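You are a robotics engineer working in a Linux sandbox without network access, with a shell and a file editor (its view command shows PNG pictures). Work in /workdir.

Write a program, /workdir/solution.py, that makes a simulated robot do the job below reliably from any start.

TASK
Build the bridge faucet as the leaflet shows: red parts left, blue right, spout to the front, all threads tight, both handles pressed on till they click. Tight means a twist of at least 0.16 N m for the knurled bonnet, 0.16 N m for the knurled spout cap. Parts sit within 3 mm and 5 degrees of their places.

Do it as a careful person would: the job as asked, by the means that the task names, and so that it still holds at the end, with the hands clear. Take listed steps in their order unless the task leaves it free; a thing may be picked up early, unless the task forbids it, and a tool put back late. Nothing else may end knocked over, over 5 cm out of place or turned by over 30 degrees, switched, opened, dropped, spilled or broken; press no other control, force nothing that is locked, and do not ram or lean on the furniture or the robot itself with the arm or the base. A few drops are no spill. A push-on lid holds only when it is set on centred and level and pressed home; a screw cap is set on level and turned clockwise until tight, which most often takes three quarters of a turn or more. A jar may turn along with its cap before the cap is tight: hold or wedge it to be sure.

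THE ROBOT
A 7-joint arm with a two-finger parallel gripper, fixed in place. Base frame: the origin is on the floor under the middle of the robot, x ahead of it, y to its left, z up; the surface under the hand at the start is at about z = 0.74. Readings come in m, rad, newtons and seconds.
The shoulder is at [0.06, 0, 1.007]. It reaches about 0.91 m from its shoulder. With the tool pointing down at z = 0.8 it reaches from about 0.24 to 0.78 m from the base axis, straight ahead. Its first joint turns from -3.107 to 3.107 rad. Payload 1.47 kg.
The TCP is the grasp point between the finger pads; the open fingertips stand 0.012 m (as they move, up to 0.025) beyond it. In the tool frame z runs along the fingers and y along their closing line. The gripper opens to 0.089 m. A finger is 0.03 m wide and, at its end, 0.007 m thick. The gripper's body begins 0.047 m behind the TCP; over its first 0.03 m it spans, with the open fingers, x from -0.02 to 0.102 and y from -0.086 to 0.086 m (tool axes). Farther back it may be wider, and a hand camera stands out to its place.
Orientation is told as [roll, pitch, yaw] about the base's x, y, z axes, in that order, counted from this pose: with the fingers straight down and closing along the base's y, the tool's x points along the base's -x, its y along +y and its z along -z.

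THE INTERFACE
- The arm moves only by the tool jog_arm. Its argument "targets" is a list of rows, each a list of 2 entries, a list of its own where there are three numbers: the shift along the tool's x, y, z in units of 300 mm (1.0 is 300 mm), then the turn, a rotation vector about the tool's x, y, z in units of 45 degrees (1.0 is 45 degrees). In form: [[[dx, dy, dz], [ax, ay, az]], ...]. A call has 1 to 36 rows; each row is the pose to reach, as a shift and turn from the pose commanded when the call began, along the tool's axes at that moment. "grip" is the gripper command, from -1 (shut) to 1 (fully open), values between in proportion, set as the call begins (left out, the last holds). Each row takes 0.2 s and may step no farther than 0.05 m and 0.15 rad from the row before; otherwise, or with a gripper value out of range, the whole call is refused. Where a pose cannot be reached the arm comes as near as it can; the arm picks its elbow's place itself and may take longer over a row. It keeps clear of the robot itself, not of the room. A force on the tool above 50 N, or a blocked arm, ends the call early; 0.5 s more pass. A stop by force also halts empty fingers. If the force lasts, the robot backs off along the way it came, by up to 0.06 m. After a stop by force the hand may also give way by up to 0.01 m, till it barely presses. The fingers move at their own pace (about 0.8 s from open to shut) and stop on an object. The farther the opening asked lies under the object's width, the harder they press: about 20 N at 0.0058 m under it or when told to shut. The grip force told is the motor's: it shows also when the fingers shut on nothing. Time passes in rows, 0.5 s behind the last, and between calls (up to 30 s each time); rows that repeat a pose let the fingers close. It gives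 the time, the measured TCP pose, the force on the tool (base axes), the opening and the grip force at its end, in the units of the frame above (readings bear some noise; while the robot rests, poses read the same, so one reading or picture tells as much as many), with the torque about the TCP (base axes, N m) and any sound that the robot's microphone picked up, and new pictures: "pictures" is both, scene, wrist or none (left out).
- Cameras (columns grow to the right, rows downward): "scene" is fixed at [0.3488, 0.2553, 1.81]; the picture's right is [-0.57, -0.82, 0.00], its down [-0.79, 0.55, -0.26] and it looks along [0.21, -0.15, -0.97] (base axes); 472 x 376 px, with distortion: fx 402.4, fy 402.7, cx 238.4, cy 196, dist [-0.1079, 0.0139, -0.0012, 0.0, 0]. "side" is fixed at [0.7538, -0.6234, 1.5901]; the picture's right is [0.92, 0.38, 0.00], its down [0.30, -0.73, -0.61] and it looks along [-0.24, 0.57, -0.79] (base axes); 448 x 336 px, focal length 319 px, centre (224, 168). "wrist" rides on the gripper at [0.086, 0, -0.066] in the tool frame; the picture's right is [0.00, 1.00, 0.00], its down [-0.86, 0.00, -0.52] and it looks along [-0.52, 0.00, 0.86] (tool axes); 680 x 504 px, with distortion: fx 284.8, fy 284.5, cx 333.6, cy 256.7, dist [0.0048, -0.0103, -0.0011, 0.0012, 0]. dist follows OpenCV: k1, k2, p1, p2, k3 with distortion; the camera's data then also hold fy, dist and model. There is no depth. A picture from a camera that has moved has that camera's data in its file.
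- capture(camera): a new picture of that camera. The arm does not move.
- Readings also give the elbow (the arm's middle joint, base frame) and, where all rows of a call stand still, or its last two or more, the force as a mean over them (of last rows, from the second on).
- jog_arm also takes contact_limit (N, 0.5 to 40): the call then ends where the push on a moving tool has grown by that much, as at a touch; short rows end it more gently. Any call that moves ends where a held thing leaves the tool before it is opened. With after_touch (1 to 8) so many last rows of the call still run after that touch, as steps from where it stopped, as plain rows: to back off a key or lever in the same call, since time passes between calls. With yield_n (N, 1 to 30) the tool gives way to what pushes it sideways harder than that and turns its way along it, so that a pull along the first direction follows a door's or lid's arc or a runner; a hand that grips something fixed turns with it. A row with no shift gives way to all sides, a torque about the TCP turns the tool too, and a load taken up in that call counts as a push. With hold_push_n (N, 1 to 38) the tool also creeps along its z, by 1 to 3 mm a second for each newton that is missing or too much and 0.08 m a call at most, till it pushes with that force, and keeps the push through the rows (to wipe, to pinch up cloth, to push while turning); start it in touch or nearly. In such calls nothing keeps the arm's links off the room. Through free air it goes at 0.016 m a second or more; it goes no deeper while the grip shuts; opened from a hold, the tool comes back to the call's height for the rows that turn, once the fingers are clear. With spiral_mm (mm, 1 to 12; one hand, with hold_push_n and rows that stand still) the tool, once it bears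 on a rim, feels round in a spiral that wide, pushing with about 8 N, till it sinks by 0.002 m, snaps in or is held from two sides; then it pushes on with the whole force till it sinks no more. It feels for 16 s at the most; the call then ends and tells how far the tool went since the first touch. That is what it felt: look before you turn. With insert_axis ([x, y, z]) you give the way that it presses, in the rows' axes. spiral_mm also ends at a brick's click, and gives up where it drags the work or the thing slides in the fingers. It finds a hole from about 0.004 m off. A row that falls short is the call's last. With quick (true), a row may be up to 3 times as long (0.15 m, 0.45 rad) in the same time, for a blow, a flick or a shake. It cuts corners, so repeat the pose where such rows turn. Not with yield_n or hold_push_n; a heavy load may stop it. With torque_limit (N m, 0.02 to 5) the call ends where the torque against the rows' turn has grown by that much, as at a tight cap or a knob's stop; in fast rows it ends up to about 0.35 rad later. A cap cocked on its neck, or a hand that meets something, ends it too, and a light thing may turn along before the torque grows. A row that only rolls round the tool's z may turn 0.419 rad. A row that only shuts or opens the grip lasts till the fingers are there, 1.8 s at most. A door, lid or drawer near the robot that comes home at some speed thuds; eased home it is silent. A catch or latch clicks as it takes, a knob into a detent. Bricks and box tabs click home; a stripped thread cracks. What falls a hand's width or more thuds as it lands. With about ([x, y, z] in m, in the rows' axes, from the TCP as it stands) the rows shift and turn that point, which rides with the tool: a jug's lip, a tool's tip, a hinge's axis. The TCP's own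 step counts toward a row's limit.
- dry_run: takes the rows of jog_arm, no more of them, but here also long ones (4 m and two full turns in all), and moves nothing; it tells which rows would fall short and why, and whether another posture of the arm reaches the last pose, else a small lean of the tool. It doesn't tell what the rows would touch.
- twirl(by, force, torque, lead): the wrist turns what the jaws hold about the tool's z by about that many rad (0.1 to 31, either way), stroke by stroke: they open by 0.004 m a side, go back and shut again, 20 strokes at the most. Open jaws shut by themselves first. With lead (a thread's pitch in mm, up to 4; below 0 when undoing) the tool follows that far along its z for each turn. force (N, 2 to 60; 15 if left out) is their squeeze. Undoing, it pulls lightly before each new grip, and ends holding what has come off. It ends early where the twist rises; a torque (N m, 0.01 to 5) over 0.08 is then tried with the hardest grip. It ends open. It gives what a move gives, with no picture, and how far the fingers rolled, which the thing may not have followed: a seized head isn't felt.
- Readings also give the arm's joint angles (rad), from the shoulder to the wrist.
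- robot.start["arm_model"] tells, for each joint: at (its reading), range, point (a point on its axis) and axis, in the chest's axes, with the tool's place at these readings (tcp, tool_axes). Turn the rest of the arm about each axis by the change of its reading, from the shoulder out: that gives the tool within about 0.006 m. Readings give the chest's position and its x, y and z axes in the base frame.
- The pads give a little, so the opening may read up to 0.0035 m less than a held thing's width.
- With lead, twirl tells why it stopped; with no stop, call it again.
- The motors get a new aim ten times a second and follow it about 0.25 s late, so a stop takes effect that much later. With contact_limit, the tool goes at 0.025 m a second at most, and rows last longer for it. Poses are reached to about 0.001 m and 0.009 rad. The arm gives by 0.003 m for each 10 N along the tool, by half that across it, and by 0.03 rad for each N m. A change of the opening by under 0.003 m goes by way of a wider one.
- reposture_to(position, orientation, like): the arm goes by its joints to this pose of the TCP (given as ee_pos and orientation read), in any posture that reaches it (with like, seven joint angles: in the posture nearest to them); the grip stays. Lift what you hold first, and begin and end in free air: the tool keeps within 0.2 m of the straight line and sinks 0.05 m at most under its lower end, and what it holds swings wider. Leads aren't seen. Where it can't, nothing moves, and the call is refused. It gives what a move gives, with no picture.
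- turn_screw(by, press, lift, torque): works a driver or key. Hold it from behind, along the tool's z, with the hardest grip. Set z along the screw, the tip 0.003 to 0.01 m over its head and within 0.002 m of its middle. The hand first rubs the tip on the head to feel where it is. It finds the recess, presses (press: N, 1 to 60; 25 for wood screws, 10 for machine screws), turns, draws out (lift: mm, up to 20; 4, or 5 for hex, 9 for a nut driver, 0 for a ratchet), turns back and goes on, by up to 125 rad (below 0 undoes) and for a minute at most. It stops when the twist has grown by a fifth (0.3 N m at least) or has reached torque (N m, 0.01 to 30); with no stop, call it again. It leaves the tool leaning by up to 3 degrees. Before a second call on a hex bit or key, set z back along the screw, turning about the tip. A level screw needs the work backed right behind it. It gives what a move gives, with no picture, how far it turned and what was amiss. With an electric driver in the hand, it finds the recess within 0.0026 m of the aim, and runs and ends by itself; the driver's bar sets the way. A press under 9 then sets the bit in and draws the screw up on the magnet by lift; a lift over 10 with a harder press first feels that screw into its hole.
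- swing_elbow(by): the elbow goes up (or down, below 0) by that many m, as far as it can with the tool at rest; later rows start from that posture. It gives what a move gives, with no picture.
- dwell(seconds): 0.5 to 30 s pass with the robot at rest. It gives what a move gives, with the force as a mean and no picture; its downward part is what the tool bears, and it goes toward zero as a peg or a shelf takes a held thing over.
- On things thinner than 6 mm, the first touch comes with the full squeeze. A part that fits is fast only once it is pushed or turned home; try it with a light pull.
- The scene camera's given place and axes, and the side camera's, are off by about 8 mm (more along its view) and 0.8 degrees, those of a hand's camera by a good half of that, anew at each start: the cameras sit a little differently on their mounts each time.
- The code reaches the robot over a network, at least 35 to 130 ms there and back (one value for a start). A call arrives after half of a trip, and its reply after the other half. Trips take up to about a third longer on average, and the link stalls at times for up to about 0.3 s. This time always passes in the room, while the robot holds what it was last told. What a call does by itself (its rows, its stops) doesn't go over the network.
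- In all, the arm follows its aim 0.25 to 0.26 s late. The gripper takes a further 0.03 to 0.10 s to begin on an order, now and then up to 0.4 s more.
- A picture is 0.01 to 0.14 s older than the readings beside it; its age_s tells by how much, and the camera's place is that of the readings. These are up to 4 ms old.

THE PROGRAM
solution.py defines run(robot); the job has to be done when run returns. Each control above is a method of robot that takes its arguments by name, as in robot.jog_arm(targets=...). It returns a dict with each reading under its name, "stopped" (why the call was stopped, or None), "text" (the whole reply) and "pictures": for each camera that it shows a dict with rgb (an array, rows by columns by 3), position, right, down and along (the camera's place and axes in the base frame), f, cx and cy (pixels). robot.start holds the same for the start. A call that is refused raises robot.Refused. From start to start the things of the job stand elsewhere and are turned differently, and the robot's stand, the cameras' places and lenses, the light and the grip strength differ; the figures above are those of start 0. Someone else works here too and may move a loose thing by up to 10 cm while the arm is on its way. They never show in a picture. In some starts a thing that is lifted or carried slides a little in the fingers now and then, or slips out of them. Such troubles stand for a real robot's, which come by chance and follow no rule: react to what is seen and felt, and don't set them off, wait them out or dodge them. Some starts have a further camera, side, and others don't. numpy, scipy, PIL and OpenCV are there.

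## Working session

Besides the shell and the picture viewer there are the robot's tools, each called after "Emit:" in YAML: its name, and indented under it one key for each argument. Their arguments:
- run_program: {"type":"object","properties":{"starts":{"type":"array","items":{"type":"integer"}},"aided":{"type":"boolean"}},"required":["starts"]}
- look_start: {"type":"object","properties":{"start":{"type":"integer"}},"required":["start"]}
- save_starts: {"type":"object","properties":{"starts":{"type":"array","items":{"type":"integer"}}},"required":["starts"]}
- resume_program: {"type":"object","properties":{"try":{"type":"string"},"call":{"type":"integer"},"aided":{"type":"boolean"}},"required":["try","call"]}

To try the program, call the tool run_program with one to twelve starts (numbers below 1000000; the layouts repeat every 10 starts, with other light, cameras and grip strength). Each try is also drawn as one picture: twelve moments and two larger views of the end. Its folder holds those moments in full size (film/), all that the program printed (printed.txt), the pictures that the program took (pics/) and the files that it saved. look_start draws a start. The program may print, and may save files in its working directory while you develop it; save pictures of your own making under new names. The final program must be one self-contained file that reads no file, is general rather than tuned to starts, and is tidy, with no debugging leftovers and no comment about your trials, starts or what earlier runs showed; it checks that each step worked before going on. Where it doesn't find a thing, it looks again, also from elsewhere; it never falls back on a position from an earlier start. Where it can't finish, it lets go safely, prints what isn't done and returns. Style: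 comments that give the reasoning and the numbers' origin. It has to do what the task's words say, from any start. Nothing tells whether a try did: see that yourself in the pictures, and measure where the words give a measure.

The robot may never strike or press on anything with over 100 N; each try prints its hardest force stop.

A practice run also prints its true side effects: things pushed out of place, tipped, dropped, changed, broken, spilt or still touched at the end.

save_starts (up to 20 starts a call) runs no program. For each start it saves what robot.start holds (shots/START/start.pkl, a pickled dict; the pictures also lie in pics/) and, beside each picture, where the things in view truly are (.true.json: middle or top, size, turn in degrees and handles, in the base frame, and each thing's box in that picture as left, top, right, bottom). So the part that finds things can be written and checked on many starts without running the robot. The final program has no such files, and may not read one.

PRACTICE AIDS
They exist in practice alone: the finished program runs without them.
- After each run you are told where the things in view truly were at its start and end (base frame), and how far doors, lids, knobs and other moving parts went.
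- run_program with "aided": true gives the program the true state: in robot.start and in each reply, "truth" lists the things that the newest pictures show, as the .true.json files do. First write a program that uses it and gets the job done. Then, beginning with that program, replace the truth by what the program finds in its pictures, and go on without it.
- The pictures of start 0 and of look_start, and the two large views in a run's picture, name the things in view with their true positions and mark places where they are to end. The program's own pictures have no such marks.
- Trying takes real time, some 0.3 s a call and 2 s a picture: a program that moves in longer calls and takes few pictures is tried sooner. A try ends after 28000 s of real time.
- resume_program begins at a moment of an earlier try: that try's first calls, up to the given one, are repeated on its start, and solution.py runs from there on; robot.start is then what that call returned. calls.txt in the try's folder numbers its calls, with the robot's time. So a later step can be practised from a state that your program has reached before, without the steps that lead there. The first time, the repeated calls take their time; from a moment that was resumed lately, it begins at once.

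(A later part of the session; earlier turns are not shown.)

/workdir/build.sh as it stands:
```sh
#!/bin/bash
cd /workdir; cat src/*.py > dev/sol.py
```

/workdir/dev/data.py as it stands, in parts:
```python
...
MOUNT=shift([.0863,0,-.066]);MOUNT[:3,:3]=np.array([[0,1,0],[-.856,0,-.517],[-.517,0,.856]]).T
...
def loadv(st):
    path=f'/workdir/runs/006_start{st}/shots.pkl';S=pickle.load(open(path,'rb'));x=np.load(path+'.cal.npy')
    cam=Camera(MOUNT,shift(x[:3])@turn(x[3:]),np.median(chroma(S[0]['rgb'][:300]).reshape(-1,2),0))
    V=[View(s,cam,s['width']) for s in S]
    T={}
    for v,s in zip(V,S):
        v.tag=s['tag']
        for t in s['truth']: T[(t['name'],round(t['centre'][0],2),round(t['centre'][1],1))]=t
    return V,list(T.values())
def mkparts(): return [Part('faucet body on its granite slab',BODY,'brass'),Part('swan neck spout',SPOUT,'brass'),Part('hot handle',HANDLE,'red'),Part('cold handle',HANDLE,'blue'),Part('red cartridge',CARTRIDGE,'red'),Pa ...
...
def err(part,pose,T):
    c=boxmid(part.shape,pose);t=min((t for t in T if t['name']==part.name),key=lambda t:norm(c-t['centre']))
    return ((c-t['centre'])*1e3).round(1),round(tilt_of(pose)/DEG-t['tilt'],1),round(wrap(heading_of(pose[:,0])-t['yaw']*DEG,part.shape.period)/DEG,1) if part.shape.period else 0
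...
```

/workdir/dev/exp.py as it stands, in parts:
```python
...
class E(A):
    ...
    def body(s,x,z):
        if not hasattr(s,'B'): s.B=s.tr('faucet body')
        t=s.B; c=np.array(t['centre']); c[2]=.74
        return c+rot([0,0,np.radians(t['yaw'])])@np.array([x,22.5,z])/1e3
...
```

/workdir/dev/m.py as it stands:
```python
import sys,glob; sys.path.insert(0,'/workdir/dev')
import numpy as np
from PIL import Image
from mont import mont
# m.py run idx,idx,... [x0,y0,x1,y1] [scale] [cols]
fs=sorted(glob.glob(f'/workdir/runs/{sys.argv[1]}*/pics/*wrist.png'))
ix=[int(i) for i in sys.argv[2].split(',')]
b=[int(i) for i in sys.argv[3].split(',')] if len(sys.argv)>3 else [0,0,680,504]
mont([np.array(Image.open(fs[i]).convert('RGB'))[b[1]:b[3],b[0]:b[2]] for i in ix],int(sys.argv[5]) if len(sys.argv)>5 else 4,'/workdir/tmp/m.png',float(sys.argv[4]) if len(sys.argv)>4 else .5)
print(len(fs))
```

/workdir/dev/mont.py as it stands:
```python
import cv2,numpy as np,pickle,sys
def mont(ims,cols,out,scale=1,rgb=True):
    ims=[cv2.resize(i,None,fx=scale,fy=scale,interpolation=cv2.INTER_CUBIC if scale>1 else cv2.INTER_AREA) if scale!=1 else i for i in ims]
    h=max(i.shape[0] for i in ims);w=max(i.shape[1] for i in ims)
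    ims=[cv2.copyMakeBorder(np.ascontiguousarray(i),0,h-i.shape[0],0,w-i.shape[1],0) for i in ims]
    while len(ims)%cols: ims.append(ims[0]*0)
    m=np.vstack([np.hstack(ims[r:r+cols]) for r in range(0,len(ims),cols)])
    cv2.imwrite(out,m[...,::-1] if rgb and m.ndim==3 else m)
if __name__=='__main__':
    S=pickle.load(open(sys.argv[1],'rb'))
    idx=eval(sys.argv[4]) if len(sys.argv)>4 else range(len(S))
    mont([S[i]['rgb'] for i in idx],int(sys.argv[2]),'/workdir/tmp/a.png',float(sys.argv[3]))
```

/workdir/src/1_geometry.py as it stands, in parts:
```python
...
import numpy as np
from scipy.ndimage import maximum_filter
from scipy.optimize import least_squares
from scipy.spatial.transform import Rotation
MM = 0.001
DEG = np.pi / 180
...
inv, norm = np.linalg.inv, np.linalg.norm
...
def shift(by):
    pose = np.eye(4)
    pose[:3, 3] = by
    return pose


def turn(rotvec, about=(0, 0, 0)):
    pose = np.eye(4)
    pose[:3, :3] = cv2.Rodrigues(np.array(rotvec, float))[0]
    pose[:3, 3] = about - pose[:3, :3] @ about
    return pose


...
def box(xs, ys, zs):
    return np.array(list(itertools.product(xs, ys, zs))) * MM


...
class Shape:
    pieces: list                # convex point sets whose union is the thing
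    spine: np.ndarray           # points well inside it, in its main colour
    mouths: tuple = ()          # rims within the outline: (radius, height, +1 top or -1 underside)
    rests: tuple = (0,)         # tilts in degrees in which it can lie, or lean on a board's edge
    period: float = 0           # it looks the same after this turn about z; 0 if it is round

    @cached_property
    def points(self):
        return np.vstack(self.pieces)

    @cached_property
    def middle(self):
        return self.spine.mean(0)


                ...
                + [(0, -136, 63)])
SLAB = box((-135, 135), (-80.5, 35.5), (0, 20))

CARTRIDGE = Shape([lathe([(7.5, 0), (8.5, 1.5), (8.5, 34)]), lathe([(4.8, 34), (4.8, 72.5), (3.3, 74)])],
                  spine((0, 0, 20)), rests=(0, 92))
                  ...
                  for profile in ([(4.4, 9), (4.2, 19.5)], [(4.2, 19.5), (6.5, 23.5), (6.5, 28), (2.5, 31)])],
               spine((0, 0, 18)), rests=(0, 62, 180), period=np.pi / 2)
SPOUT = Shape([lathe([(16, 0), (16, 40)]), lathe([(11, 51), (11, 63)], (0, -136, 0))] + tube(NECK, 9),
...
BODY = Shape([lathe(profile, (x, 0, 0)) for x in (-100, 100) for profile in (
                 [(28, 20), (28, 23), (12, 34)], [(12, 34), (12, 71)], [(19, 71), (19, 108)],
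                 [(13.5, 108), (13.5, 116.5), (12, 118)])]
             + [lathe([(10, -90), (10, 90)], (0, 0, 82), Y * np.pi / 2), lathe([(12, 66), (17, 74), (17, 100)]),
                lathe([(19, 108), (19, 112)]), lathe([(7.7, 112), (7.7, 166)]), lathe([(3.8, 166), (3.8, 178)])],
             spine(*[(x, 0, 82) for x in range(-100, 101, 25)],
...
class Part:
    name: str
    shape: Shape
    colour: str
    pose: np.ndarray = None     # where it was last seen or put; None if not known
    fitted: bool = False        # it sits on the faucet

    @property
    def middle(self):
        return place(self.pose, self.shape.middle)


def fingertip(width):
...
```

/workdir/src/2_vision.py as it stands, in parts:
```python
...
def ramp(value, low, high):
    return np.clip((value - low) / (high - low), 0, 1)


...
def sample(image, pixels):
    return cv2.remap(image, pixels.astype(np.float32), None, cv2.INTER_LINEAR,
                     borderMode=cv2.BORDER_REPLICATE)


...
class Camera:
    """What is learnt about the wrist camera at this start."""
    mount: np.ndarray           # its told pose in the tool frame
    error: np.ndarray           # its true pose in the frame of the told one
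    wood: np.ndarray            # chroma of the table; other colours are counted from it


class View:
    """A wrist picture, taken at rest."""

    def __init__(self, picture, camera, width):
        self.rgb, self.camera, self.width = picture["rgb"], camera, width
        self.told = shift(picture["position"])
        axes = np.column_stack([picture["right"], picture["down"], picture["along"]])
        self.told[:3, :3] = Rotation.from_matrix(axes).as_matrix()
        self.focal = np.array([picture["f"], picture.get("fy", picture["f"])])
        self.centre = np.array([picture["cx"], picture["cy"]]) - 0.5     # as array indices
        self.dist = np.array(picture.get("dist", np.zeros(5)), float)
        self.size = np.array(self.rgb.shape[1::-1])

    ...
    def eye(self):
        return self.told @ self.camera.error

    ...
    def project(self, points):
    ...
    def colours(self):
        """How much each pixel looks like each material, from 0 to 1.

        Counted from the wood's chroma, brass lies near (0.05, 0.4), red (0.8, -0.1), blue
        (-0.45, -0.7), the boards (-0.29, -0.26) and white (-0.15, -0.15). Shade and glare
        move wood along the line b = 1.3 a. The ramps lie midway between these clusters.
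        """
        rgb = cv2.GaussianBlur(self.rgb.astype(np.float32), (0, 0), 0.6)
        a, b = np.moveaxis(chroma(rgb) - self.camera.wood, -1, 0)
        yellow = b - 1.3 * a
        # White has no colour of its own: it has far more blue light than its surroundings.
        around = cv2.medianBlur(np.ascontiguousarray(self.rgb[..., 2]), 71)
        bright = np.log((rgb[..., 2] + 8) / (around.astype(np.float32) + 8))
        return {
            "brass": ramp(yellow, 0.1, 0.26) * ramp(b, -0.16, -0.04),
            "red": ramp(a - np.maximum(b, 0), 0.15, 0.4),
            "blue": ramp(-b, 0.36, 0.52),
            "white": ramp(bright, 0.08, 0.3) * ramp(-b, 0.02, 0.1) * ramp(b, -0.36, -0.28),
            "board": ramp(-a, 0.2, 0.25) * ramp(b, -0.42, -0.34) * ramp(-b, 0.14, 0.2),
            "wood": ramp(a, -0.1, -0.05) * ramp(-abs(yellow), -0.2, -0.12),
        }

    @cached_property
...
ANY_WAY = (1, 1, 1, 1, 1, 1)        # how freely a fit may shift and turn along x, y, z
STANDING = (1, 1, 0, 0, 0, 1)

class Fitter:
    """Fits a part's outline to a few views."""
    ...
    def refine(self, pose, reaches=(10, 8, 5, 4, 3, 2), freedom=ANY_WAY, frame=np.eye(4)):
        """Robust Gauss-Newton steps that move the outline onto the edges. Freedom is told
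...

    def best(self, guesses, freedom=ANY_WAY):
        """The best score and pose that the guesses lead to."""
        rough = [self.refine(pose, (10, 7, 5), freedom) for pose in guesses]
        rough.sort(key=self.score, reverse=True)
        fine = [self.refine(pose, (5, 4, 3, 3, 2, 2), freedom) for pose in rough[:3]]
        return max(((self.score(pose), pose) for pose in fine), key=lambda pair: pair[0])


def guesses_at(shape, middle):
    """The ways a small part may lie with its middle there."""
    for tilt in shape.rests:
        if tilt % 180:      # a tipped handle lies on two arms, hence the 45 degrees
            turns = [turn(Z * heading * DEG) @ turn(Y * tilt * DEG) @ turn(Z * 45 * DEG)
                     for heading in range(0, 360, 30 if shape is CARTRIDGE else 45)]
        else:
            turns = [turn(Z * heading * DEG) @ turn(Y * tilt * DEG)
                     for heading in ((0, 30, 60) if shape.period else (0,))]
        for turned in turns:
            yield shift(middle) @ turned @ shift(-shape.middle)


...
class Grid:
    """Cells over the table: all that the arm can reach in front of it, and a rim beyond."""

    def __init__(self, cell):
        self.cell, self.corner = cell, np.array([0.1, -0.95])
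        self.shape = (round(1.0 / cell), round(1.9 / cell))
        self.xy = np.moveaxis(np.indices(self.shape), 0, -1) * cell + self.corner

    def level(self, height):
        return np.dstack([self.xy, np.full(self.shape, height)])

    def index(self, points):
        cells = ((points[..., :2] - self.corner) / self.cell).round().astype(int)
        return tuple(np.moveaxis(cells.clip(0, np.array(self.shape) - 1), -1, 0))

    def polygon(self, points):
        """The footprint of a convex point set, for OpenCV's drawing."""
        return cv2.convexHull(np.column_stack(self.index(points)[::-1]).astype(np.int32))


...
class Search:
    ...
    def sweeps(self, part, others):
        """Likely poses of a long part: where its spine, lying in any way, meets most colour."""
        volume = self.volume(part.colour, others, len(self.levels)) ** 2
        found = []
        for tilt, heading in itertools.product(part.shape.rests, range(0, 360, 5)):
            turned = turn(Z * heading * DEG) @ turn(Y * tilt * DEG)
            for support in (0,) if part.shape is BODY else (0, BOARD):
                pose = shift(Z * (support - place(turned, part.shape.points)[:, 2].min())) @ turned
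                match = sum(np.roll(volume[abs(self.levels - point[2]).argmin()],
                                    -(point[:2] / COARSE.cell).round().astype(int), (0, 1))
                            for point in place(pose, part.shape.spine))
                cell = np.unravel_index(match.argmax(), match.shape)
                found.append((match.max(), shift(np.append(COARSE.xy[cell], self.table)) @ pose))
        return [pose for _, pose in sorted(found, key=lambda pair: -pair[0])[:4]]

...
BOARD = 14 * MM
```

Emit:
resume_program:
  try: "013_start1"
  call: 222
  aided: true

```text
start 1: the program ran to its end; ended at 516 s after 58 calls; force stops 0; side effects: none; picture: runs/014_start1/film.png
truly, at the start (base frame, m): faucet body on its granite slab middle [0.483, -0.075, 0.829], turned -3.0 degrees; red cartridge middle [0.707, -0.282, 0.791], turned -99.0 degrees; blue cartridge middle [0.725, 0.229, 0.791], turned -87.0 degrees; porcelain collar middle [0.636, 0.29, 0.761], turned -26.0 degrees; swan neck spout middle [0.516, -0.303, 0.815], turned -9.0 degrees; knurled bonnet middle [0.546, 0.421, 0.763], turned 129.0 degrees; hot handle middle [0.662, 0.17, 0.769], turned -100.0 degrees; knurled bonnet middle [0.656, -0.289, 0.771], turned -78.0 degrees; cold handle middle [0.61, -0.382, 0.769], turned -99.0 degrees; knurled spout cap middle [0.516, 0.124, 0.758], turned -88.0 degrees; collar board middle [0.612, 0.283, 0.753], turned -87.0 degrees
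truly, at the end (base frame, m): faucet body on its granite slab middle [0.483, -0.075, 0.829], turned -3.0 degrees; red cartridge middle [0.385, -0.048, 0.874], turned -80.0 degrees; porcelain collar middle [0.485, -0.053, 0.859], turned -91.0 degrees; swan neck spout middle [0.447, -0.15, 0.771], turned -44.0 degrees; knurled bonnet middle [0.546, 0.421, 0.763], turned 129.0 degrees; hot handle middle [0.662, 0.17, 0.769], turned -100.0 degrees; knurled bonnet middle [0.584, -0.059, 0.864], turned -59.0 degrees; cold handle middle [0.584, -0.059, 0.908], turned -93.0 degrees; knurled spout cap middle [0.485, -0.054, 0.925], turned -83.0 degrees; spout board middle [0.589, -0.323, 0.764], turned -99.0 degrees; leaflet middle [0.909, -0.13, 0.873], turned -96.0 degrees; collar board middle [0.612, 0.283, 0.753], turned -87.0 degrees
orce': [0.84, 0.94, 4.16]}
   TEXT mean force: [0.84, 0.94, 4.16]
    cold [584. -59. 168.] -93.0 0
move 497.0 [584.7 -59.  183.1] err [0. 0. 0.] [-0. -2. -0.] F [-1.7, 0.9, 9.8] [0.05, 0.05, -0.02] w 0.0617 23.8 q7 -0.04  {'mean force': [-1.55, 0.74, 8.69]}
   TEXT mean force: [-1.55, 0.74, 8.69]
    cold [584. -59. 168.] -93.0 0
move 499.2 [584.7 -59.  183.1] err [0. 0. 0.] [0. 0. 0.] F [0.4, -0.1, 0.5] [0.02, -0.02, 0.0] w 0.0797 0.1 q7 -0.04  {'mean force': [-0.01, 0.11, 0.15]}
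move 500.2 [582.7 -59.2 216.7] err [-2.  -0.2 -6.4] [-3.  7. -1.] F [0.0, 0.5, -0.1] [-0.01, -0.04, 0.0] w 0.0797 0.0 q7 -0.04  
    cold [584. -59. 168.] -93.0 0
move 502.5 [583.  -59.2 217. ] err [-1.7 -0.2 -6.1] [-3.  7. -1.] F [0.6, 0.0, 0.7] [-0.03, 0.02, -0.02] w 0.0 13.1 q7 -0.04  {'mean force': [-0.06, 0.02, -0.02]}
move 505.6 [584.3 -59.5 207.6] err [-0.4 -0.5 14.5] [-3.  7. -1.] F [-0.4, -1.0, 0.7] [-0.01, 0.04, 0.0] w 0.0 17.4 q7 -0.04 stopped in row 13: the force on the tool changed by as much as was ask 
   TEXT stopped in row 13: the force on the tool changed by as much as was asked; the commanded pose now lies on the row's line, as far along as the tool got
    cold [584. -59. 168.] -93.0 0
move 506.6 [584.  -58.4 210.7] err [-0.3  1.1  0.1] [0. 0. 0.] F [0.6, -0.3, -0.9] [-0.01, -0.02, -0.02] w 0.0 12.4 q7 -0.04  
move 509.4 [584.2 -58.5 207.4] err [-0.1  1.  26.8] [0. 0. 0.] F [-0.7, 0.5, 0.6] [0.01, 0.0, 0.02] w 0.0 17.5 q7 -0.04 stopped in row 11: the force on the tool changed by as much as was ask 
   TEXT stopped in row 11: the force on the tool changed by as much as was asked; the commanded pose now lies on the row's line, as far along as the tool got
    cold [584. -59. 168.] -93.0 0
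move 510.3 [584.1 -58.4 210.8] err [-0.1  0.1  0.4] [0. 0. 0.] F [0.6, 0.1, 1.0] [-0.01, 0.0, -0.03] w 0.0 13.2 q7 -0.04  
move 514.4 [583.3 -59.  207.4] err [-0.9 -0.5 27. ] [0. 0. 0.] F [-1.2, 0.7, 1.3] [0.04, 0.0, 0.01] w 0.0 18.2 q7 -0.04 stopped in row 17: the force on the tool changed by as much as was ask 
   TEXT stopped in row 17: the force on the tool changed by as much as was asked; the commanded pose now lies on the row's line, as far along as the tool got
    cold [584. -59. 168.] -93.0 0
move 515.3 [583.9 -59.  209.8] err [ 0.6  0.  -0.6] [0. 0. 0.] F [-0.7, 0.0, 0.5] [0.01, -0.01, 0.01] w 0.0 13.3 q7 -0.04  
move 516.3 [582.4 -57.8 260.8] err [-0.9  1.2  0.4] [0. 0. 0.] F [0.5, 0.1, -0.2] [0.0, 0.01, 0.03] w 0.0 12.8 q7 -0.04  
    cold [584. -59. 168.] -93.0 0
```

```bash
cd /workdir && head -20 runs/014_start1/printed.txt | cut -c1-260; python3 dev/m.py 014 2,-11,-10,-9,-8,-6,-2,-1 170,130,500,500 1
```

```text
move 376.4 [484.8 -53.3 197.9] err [ 0.2 -0.5 -4.8] [-2.  0. -2.] F [-2.8, -2.2, 5.0] [-0.01, 0.13, -0.02] w 0.0295 23.9 q7 -1.63  {'mean force': [-0.8, -1.61, 1.67]}
    spout cap [485. -54. 189.] -88.0 0
twirl 396.0 [484.8 -52.8 197.4] err [ 0.   0.5 -0.5] [   -0.    -6. -3137.] F [-0.4, -1.0, -0.4] [-0.01, 0.01, -0.01] w 0.0451 0.0 q7 1.5  {'mean force': [-0.02, -0.08, -0.19], 'fingers rolled': 6.283, 'strokes': 3}
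    spout cap [485. -54. 188.] -87.0 0
twirl 424.4 [484.7 -52.8 196.3] err [-0.1  0.  -1.1] [-8.  5. -0.] F [2.0, -0.2, 0.3] [0.0, -0.02, -0.02] w 0.0453 0.1 q7 1.5  {'mean force': [-0.19, 0.09, 0.07], 'fingers rolled': 6.283, 'strokes': 3}
    spout cap [485. -54. 186.] -87.0 0
twirl 461.9 [484.2 -53.2 194.7] err [-0.5 -0.4 -1.6] [  4.   8. 790.] F [0.3, 0.4, 1.5] [0.02, 0.0, -0.02] w 0.0449 0.1 q7 0.72 the twist at the wrist rose to the torque asked for {'mean force': [0.09, 0.08, 0.16], 'fingers rolled': 5.864, 'strokes': 4}
    spout cap [485. -54. 185.] -83.0 0
move 463.2 [484.1 -53.1 293.6] err [-0.1  0.1 -1.1] [-1. -1.  0.] F [-0.7, 0.3, 1.0] [0.03, -0.01, -0.03] w 0.0449 0.0 q7 0.72  
ik [-0.0004 -0.7986 -0.      2.3101  0.0001  1.6299 -0.0003]
repost 464.8 [299.2  -0.2 360.1] err [-0.8 -0.2  0.1] [-2. -5.  1.] F [-0.6, 0.4, 0.0] [0.02, 0.02, 0.01] w 0.0449 0.1 q7 0.0  
ik [-0.6071  0.8334 -0.      0.7253  0.      1.5827 -0.4499]
repost 467.7 [ 609.9 -382.7  259.5] err [-0.1 -0.7 -0.5] [0. 3. 1.] F [-0.1, 0.3, -0.6] [-0.02, -0.01, -0.02] w 0.0449 0.1 q7 -0.46  
move 469.4 [ 612.  -381.2   96.1] err [2.  0.8 2.1] [0. 1. 1.] F [0.0, -0.7, 0.6] [-0.01, 0.0, -0.02] w 0.0798 0.6 q7 -0.46  
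servo 1 [0.2 0.  0.6]
    cold [ 610. -382.   29.] -99.0 0
move 473.2 [ 610.2 -381.9   44. ] err [ 0.2 -0.4  0. ] [0. 3. 1.] F [0.4, 1.0, -0.4] [-0.01, -0.03, 0.02] w 0.0617 23.8 q7 -0.46  {'mean force': [0.0, -0.05, -0.07]}
move 474.6 [ 609.9 -381.7   74.1] err [-0.1 -0.2  0.1] [0. 3. 1.] F [0.9, 0.3, 0.3] [-0.01, -0.03, 0.01] w 0.0617 24.5 q7 -0.46  
move 476.8 [ 610.8 -381.8  259.7] err [ 0.8  0.2 -0.3] [0. 3. 1.] F [0.3, -0.5, -0.4] [-0.04, -0.03, -0.02] w 0.0617 23.5 q7 -0.46  {'mean force': [-0.3, 0.34, -0.09]}
    cold [ 611. -382.  245.] -99.0 0
17
```

View /workdir/tmp/m.png

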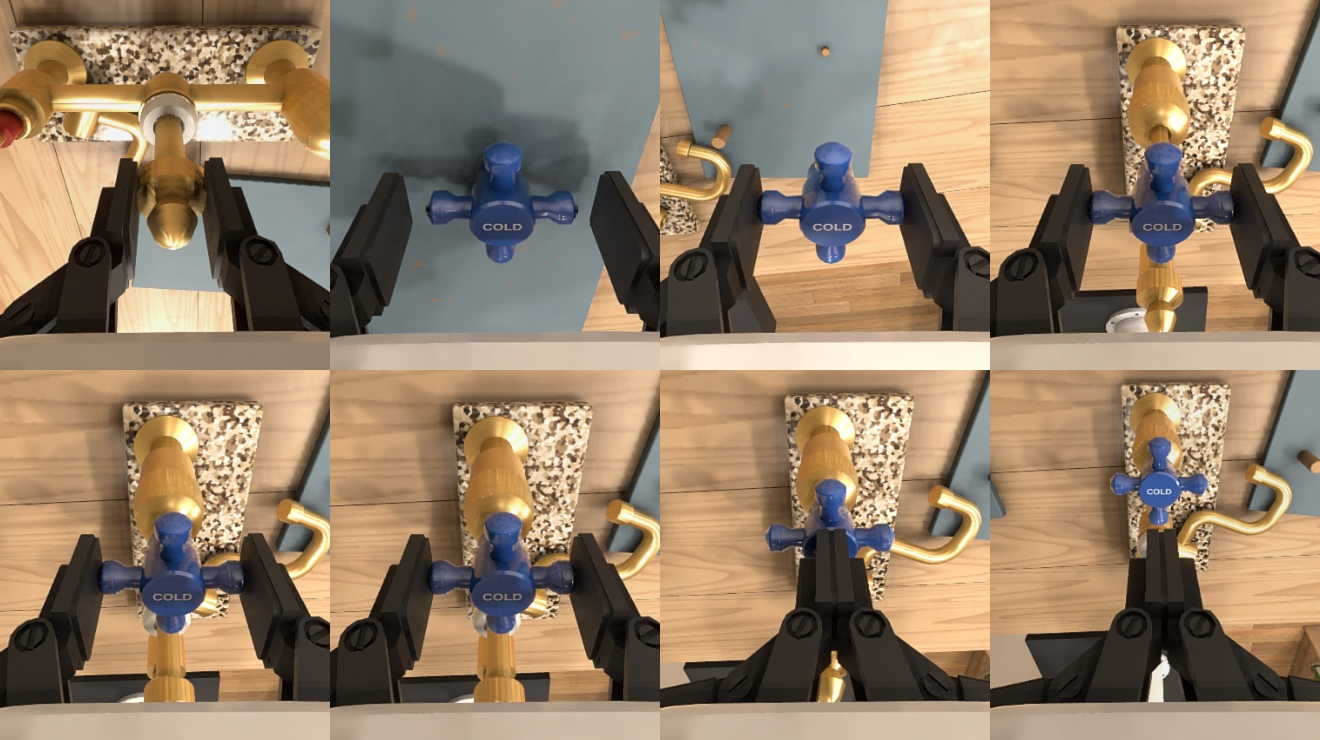

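```bash
cd /workdir && sed -n 21,28p runs/014_start1/printed.txt | cut -c1-360; grep -il "sound\|click" runs/0*/printed.txt; python3 -c "
from PIL import Image
im=Image.open('runs/002_start0/pics/004_wrist.png').crop((200,0,630,150)).rotate(180);im.resize((1500,523),Image.LANCZOS).save('tmp/m.png')"
```

```text
move 479.5 [583.5 -58.6 260.5] err [-0.5 -0.8  0.5] [0. 0. 4.] F [0.6, -0.6, -1.3] [-0.02, 0.01, 0.02] w 0.0617 23.6 q7 -0.05  
servo 11 [ 0.3 -0.2  0.5]
    cold [584. -58. 192.] -93.0 0
move 493.2 [584.7 -59.  183.1] err [ 1.1 -0.4 17. ] [-0. -2.  4.] F [4.0, -0.1, -2.2] [-0.01, -0.04, 0.01] w 0.0617 23.7 q7 -0.04 stopped in row 15: the force on the tool changed by as much as was ask {'heard': 'snap'}
   TEXT heard: snap | stopped in row 15: the force on the tool changed by as much as was asked; the commanded pose now lies on the row's line, as far along as the tool got
    cold [584. -59. 168.] -93.0 0
move 495.1 [584.7 -59.  183.1] err [0. 0. 0.] [-0. -3.  0.] F [1.7, 0.5, 4.4] [-0.02, 0.0, 0.02] w 0.0617 23.9 q7 -0.04  {'mean force': [0.84, 0.94, 4.16]}
   TEXT mean force: [0.84, 0.94, 4.16]
```

View /workdir/tmp/m.png

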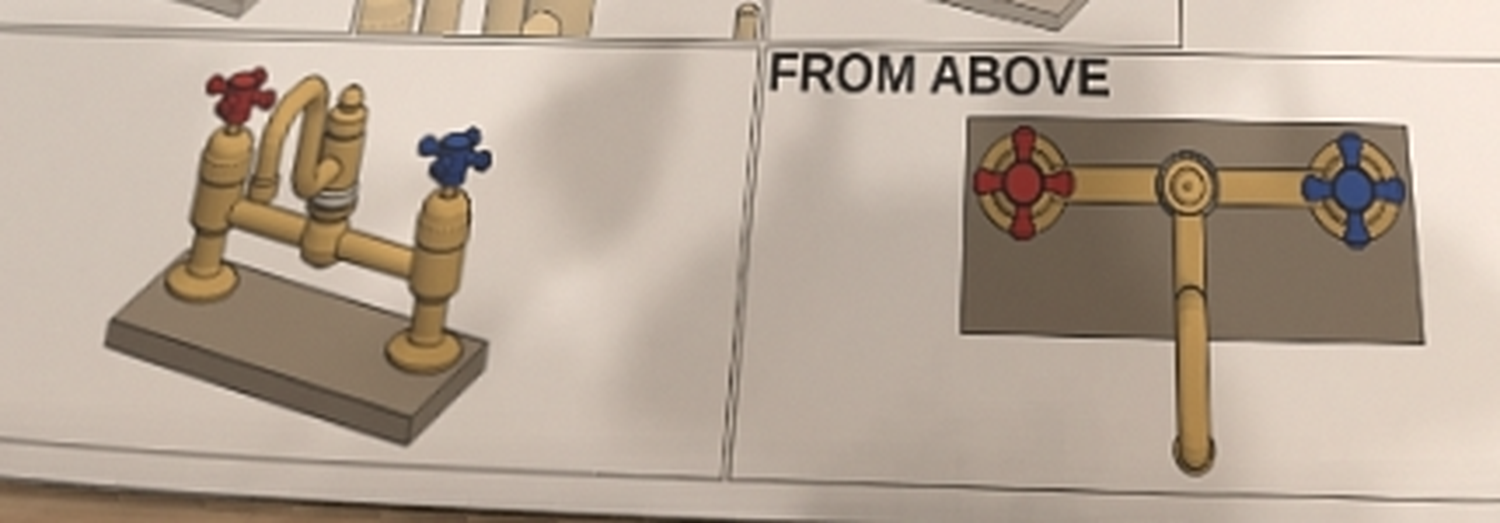

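```bash
cd /workdir
python3 - <<'E'
s=open('src/2_vision.py').read()
i=s.index('def guesses_at')
s=s[:i].rstrip()+'\n'
s=s.replace('''    mount: np.ndarray           # its told pose in the tool frame
''','')
s=s.replace('''    def __init__(self, picture, camera, width):
        self.rgb, self.camera, self.width = picture["rgb"], camera, width
''','''    def __init__(self, picture, camera, tool, width):
        self.rgb, self.camera, self.tool, self.width = picture["rgb"], camera, tool, width
''')
s=s.replace('''    @property
    def tool(self):
        return self.told @ inv(self.camera.mount)

''','')
s=s.replace('''    @cached_property
    def colours(self):''','''    def shows(self, point):
        return sample(self.unhidden(), self.project(point)[None, None])[0, 0] > 0.9

    @cached_property
    def colours(self):''')
s=s.replace('''ramp(-abs(yellow), -0.2, -0.12),
''','''ramp(-abs(yellow), -0.2, -0.12),
            "peg": ramp(a, -0.15, 0),
''')
open('src/2_vision.py','w').write(s)
s=open('dev/data.py').read()
s=s.replace("Camera(MOUNT,","Camera(").replace("V=[View(s,cam,s['width']) for s in S]","V=[View(s,cam,None,s['width']) for s in S]\n    for v in V: v.tool=v.told@inv(MOUNT)")
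open('dev/data.py','w').write(s)
s=open('src/1_geometry.py').read()
s=s.replace("rests=(0, 62, 180)","rests=(0, 50, 180)").replace("from scipy.ndimage import maximum_filter\n","")
s=s.replace("SLAB = box((-135, 135), (-80.5, 35.5), (0, 20))\n","SLAB = box((-135, 135), (-80.5, 35.5), (0, 20))\nBOARD = 14 * MM                 # thickness of the boards that parts are laid out on\n")
open('src/1_geometry.py','w').write(s)
E
cat > src/3_scene.py <<'E'


# ---------------------------------------------------------------- the table

class Grid:
    """Cells over the table: all that the arm can reach in front of it, and a rim beyond."""

    def __init__(self, cell):
        self.cell, self.corner = cell, np.array([0.1, -0.95])
        self.shape = (round(1.0 / cell), round(1.9 / cell))
        self.xy = np.moveaxis(np.indices(self.shape), 0, -1) * cell + self.corner

    def index(self, points):
        cells = ((points[..., :2] - self.corner) / self.cell).round().astype(int)
        return tuple(np.moveaxis(cells.clip(0, np.array(self.shape) - 1), -1, 0))

    def polygon(self, points):
        """The footprint of a convex point set, for OpenCV's drawing."""
        return cv2.convexHull(np.column_stack(self.index(points)[::-1]).astype(np.int32))

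    def disc(self, radius):
        return cv2.getStructuringElement(cv2.MORPH_ELLIPSE, (2 * round(radius / self.cell) + 1,) * 2)

    def votes(self, views, colour, heights, others=()):
        """For each height, the colour's mean over the views that see a cell there. It is high
        only where the views agree; one view alone counts half."""
        total = np.zeros((len(heights), *self.shape, 2), np.float32)
        for view in views:
            unhidden = view.unhidden(others=others)
            image = np.dstack([view.colours[colour] * unhidden, unhidden])
            for level, height in zip(total, heights):
                level += sample(image, view.project(np.dstack([self.xy, np.broadcast_to(height, self.shape)])))
        return total[..., 0] / np.maximum(total[..., 1], 2)


COARSE, FINE = Grid(4 * MM), Grid(2 * MM)


def stand_on(heights, pieces, pose):
    """Raises a height map to the tops of these pieces."""
    layer = np.zeros_like(heights)
    for points in sorted((place(pose, piece) for piece in pieces), key=lambda points: points[:, 2].max()):
        cv2.fillConvexPoly(layer, FINE.polygon(points), points[:, 2].max())
    return np.maximum(heights, layer)


class Scene:
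    """Where the faucet body, the parts and the obstacles are."""

    def __init__(self, parts):
        self.parts, self.body = parts, Part("faucet body", BODY, "brass", fitted=True)
        self.table = 0.74                                           # as told; measured later
        self.ground = np.full(FINE.shape, self.table, np.float32)   # table, boards and slab
        self.furniture = self.ground                                # with pegs, leaflet and walls

    def known(self, but=None):
        return [part for part in [self.body, *self.parts] if part.pose is not None and part is not but]

    def heights(self, but=None):
        heights = self.furniture
        for part in self.known(but):
            heights = stand_on(heights, part.shape.pieces, part.pose)
        return heights

    def lay(self, shape, turned, spot):
        """The pose of a shape that is turned so and rests on the ground with its middle over spot."""
        pose = turned @ shift(-shape.middle)
        lowest = place(pose, shape.points)[:, 2].min()
        return shift(np.append(spot[:2], self.ground[FINE.index(spot)] - lowest)) @ pose

    def ways_to_lie(self, shape, spot):
        for tilt in shape.rests:
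            if tilt % 180:      # a tipped handle lies on two arms, hence the 45 degrees
                turns = [turn(Z * heading * DEG) @ turn(Y * tilt * DEG) @ turn(Z * 45 * DEG)
                         for heading in range(0, 360, 30 if shape is CARTRIDGE else 45)]
            else:
                turns = [turn(Z * heading * DEG) @ turn(Y * tilt * DEG)
                         for heading in ((0, 30, 60) if shape.period else (0,))]
            yield from (self.lay(shape, turned, spot) for turned in turns)

    def spots(self, part, views):
        """Likely places of a small part, best first: its colour, just over the ground."""
        cells = FINE.index(COARSE.xy)
        level = self.ground[cells] + min(part.shape.middle[2], 14 * MM)
        votes = COARSE.votes(views, part.colour, [level], self.known(part))[0]
        votes = cv2.GaussianBlur(votes ** 2 * (self.furniture[cells] < level + 0.04), (0, 0), 2)
        peaks = np.argwhere((votes == cv2.dilate(votes, COARSE.disc(0.02))) & (votes > 0.04))
        peaks = sorted(map(tuple, peaks), key=lambda peak: -votes[peak])[:5]
        return [np.append(COARSE.xy[peak], level[peak]) for peak in peaks]

    def sweeps(self, part, views):
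        """Likely poses of a long part: where its spine, lying in any way, meets most colour."""
        levels = np.arange(0.01, 0.14, 0.01)
        volume = COARSE.votes(views, part.colour, self.table + levels, self.known(part)) ** 2
        found = []
        for tilt, heading in itertools.product(part.shape.rests, range(0, 360, 5)):
            turned = turn(Z * heading * DEG) @ turn(Y * tilt * DEG)
            lowest = min(0, place(turned, part.shape.points)[:, 2].min())
            for support in (0,) if part is self.body else (0, BOARD):
                pose = shift(Z * (support - lowest)) @ turned
                match = sum(np.roll(volume[abs(levels - point[2]).argmin()],
                                    -(point[:2] / COARSE.cell).round().astype(int), (0, 1))
                            for point in place(pose, part.shape.spine))
                cell = np.unravel_index(match.argmax(), match.shape)
                found.append((match.max(), shift(np.append(COARSE.xy[cell], self.table)) @ pose))
        return [pose for _, pose in sorted(found, key=lambda pair: -pair[0])[:4]]

    def candidates(self, part, views):
        """Scores and poses that the part may have, best first, apart from what known parts explain."""
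        if len(part.shape.spine) > 1:
            return [Fitter(part, views, self.known(part)).best(self.sweeps(part, views))]
        found = []
        for spot in self.spots(part, views):
            nearest = sorted((view for view in views if view.shows(spot)),
                             key=lambda view: norm(view.eye[:3, 3] - spot))[:3]
            found.append(Fitter(part, nearest, self.known(part)).best(self.ways_to_lie(part.shape, spot)))
        return sorted(found, key=lambda pair: -pair[0])

    def find_body(self, views):
        """The brass is the same from both sides, so the slab's speckles tell where the front is."""
        def speckle(pose):
            strip = place(pose, np.mgrid[-120:120:2, -76:-44:2, 20:21].reshape(3, -1).T * MM)
            return sum(np.median(abs(np.diff(sample(view.contrast, view.project(strip)[None])[0, :, 0])))
                       for view in views)

        score, pose = Fitter(self.body, views).best(self.sweeps(self.body, views), UPRIGHT)
        print('speckle', speckle(pose), speckle(pose @ turn(Z * np.pi)))  #DEV
        return score, max(pose, pose @ turn(Z * np.pi), key=speckle)

    def map_ground(self, views):
        """The boards are the large blue-grey rectangles."""
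        self.ground = np.full(FINE.shape, self.table, np.float32)
        boards = (FINE.votes(views, "board", [self.table + BOARD], self.known())[0] > 0.45).astype(np.uint8)
        boards = cv2.morphologyEx(boards, cv2.MORPH_OPEN, FINE.disc(8 * MM))
        for contour in cv2.findContours(boards, cv2.RETR_EXTERNAL, cv2.CHAIN_APPROX_SIMPLE)[0]:
            if cv2.contourArea(contour) * FINE.cell ** 2 > 0.01:
                corners = cv2.boxPoints(cv2.minAreaRect(contour)).round().astype(np.int32)
                cv2.fillConvexPoly(self.ground, corners, self.table + BOARD)
        self.furniture = self.ground = stand_on(self.ground, [SLAB], self.body.pose)

    def map_furniture(self, views):
        """Whatever no view shows as table, board or part is taken to be tall."""
        bare = FINE.votes(views, "wood", [self.table], self.known())[0] > 0.2
        explained = cv2.dilate((self.heights() > self.table + MM).astype(np.uint8), FINE.disc(0.03))
        own_stand = norm(FINE.xy, axis=2) < 0.4
        tall = cv2.morphologyEx((~bare).astype(np.uint8), cv2.MORPH_CLOSE, FINE.disc(0.01))
        self.dbg = bare, tall, explained  #DEV
E
sed -i 's/^STANDING = (1, 1, 0, 0, 0, 1)/UPRIGHT = (1, 1, 1, 0, 0, 1)\nRESTING = (1, 1, 0, 0, 0, 1)/' src/2_vision.py
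python3 - <<'E'
s=open('/workdir/src/2_vision.py').read()
i=s.index('    def best(')
s=s[:i]+'''    def best(self, guesses, freedom=ANY_WAY):
        """The best score and pose that these guesses of a resting part lead to."""
        rough = [self.refine(pose, (10, 7, 5), RESTING) for pose in guesses]
        rough.sort(key=self.score, reverse=True)
        fine = [self.refine(pose, (5, 4, 3, 3, 2, 2), freedom) for pose in rough[:4]]
        return max(((self.score(pose), pose) for pose in fine), key=lambda pair: pair[0])
'''
open('/workdir/src/2_vision.py','w').write(s)
E
./build.sh; cat > tmp/t.py <<'E'
import sys; sys.path.insert(0,'/workdir/dev')
from data import *
cv2.setNumThreads(1)
for st in map(int,sys.argv[1:]):
    V,T=loadv(st);t0=time.time();P=mkparts();s=Scene(P[1:]);s.body.name=P[0].name;S=V[:6]
    sc,s.body.pose=s.find_body(S);print(st,'body',round(sc,2),*err(s.body,s.body.pose,T),round(time.time()-t0,1))
    s.map_ground(S)
    for p in s.parts:
        c=s.candidates(p,S);sc,p.pose=c[0];e=err(p,p.pose,T)
        bad=norm(e[0])>4 or abs(e[1])>10 or sc<.5 or (len(c)>1 and sc-c[1][0]<.15 and p is not P[6])
        if bad: print(st,p.name,[round(float(x[0]),2) for x in c],*e,round(time.time()-t0,1))
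    s.map_furniture(S); print(round(time.time()-t0,1))
    peg=FINE.votes(S,'peg',[s.ground+.008],s.known())[0]
    im=np.dstack([s.dbg[0]*90+(s.ground>.745)*peg*255,np.clip((s.heights()-.74)*5000,0,255),s.dbg[1]*120]).clip(0,255).astype(np.uint8)
    cv2.imwrite(f'/workdir/tmp/map{st}.png',im[::-1,::-1,::-1])
E
(python3 tmp/t.py 10 1 2 3 4 5 > tmp/o1 2>&1 & python3 tmp/t.py 6 7 8 9 11 15 > tmp/o2 2>&1; wait); cat tmp/o1 tmp/o2
python3 -c "
import sys;sys.path.insert(0,'dev')
from mont import *
mont([cv2.imread(f'tmp/map{s}.png') for s in (10,1,2,3,4,5,6,7,8,9,11,15)],3,'tmp/m.png',.55,False)"
```

```text
speckle 99.93296 14.66147
10 body 0.73 [0.4 1.9 0.3] 0.0 0.1 1.1
10 knurled spout cap [0.6, 0.36] [ 5.5 -7.2  6. ] -60.7 0 7.5
10 porcelain collar [0.63, 0.48, 0.46, 0.45, 0.39] [-1.3  0.3  1.6] 30.8 0 9.3
9.5
speckle 14.122734 85.91504
1 body 0.66 [1.  0.4 0.3] 0.0 -0.2 0.9
1 knurled bonnet [0.6, 0.26] [-0.1 -2.7 -6. ] 61.4 0 6.7
1 porcelain collar [0.57, 0.52, 0.47, 0.44, 0.34] [1.4 1.5 0.3] 2.1 0 8.9
9.1
speckle 71.231125 11.201794
2 body 0.55 [-0.2  1.5  0.3] 0.0 -0.3 1.0
2 knurled spout cap [0.6, 0.55] [ 0.2  0.1 -1.2] 4.0 0 7.8
2 porcelain collar [0.54, 0.43, 0.38, 0.34, 0.3] [140.9 150.2   8.4] 84.2 0 9.8
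10.0
speckle 29.696945 60.117195
3 body 0.55 [-1.1  1.4 -0.8] 0.0 0.3 1.0
3 porcelain collar [0.7, 0.47, 0.46, 0.45, 0.42] [0.1 0.2 4.7] 30.6 0 9.8
10.0
speckle 22.443039 93.27242
4 body 0.69 [-0.6  0.6 -0.5] 0.0 -0.2 1.0
4 porcelain collar [0.5, 0.46, 0.38, 0.36, 0.3] [367.9  63.1   8.3] 79.9 0 10.6
10.9
speckle 24.326832 83.31673
5 body 0.63 [-1.1 -0.5 -0.5] 0.0 0.4 1.1
5 knurled bonnet [0.45, 0.3, 0.13, 0.09] [-1.  -0.1 -0.1] 0.5 0 7.4
5 porcelain collar [0.59, 0.55, 0.54, 0.48, 0.46] [276.7  45.5  12.5] 81.2 0 9.7
9.9
speckle 14.1243515 46.187466
6 body 0.73 [-0.7 -1.5 -1.2] 0.0 0.5 1.1
6 red cartridge [0.68, 0.57, 0.06] [-0.5 -1.6  1.2] 1.6 0 5.2
6 porcelain collar [0.62, 0.54, 0.5, 0.46, 0.38] [133.5 -69.1  11.1] 82.0 0 9.1
9.3
speckle 68.06805 21.480133
7 body 0.58 [-0.  -0.8 -0.2] 0.0 0.3 1.0
7 porcelain collar [0.66, 0.47, 0.44, 0.43, 0.37] [ 0.6 -1.2  1.8] 11.5 0 9.1
9.3
speckle 52.773415 16.718384
8 body 0.49 [-0.7 -2.9 -0.2] 0.0 0.0 1.0
8 blue cartridge [0.58, 0.08] [ 1.8 -3.1  9.6] 3.0 0 5.7
8 knurled bonnet [0.67, 0.56, 0.31, 0.22] [-0.4 -1.6 -7.6] 91.0 0 6.7
8 knurled spout cap [0.58, 0.53] [  4.2 -14.4   4.9] -59.7 0 7.9
8 porcelain collar [0.66, 0.45, 0.44, 0.37, 0.34] [ 0.3 -2.3  0.6] 13.6 0 9.7
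9.9
speckle 66.75716 11.442392
9 body 0.64 [1.4 1.5 0.7] 0.0 0.1 0.9
9 porcelain collar [0.57, 0.52, 0.49, 0.45, 0.39] [ 347.7 -153.8   18.6] 97.2 0 8.4
8.6
speckle 14.694672 63.177044
11 body 0.5 [-1.  -1.8 -0.3] 0.0 0.2 1.0
11 knurled bonnet [0.57, 0.26] [-2.7 -4.5 -2. ] 71.7 0 6.6
11 knurled spout cap [0.54] [-1.2 -0.  -4. ] 9.9 0 6.9
11 porcelain collar [0.62, 0.54, 0.53, 0.5, 0.42] [-1.3 -1.9  2.9] 19.8 0 8.7
8.9
speckle 27.147766 75.13866
15 body 0.54 [-0.9  0.2 -0.3] 0.0 0.3 1.0
15 red cartridge [0.7, 0.63] [-0.2  0.6  2.4] 1.6 0 4.3
15 knurled bonnet [0.36, 0.22] [-1.   0.8 -0.3] 1.5 0 6.2
15 porcelain collar [0.57, 0.57, 0.55, 0.48, 0.44] [277.3  47.8  10.5] 82.5 0 8.3
8.5
```

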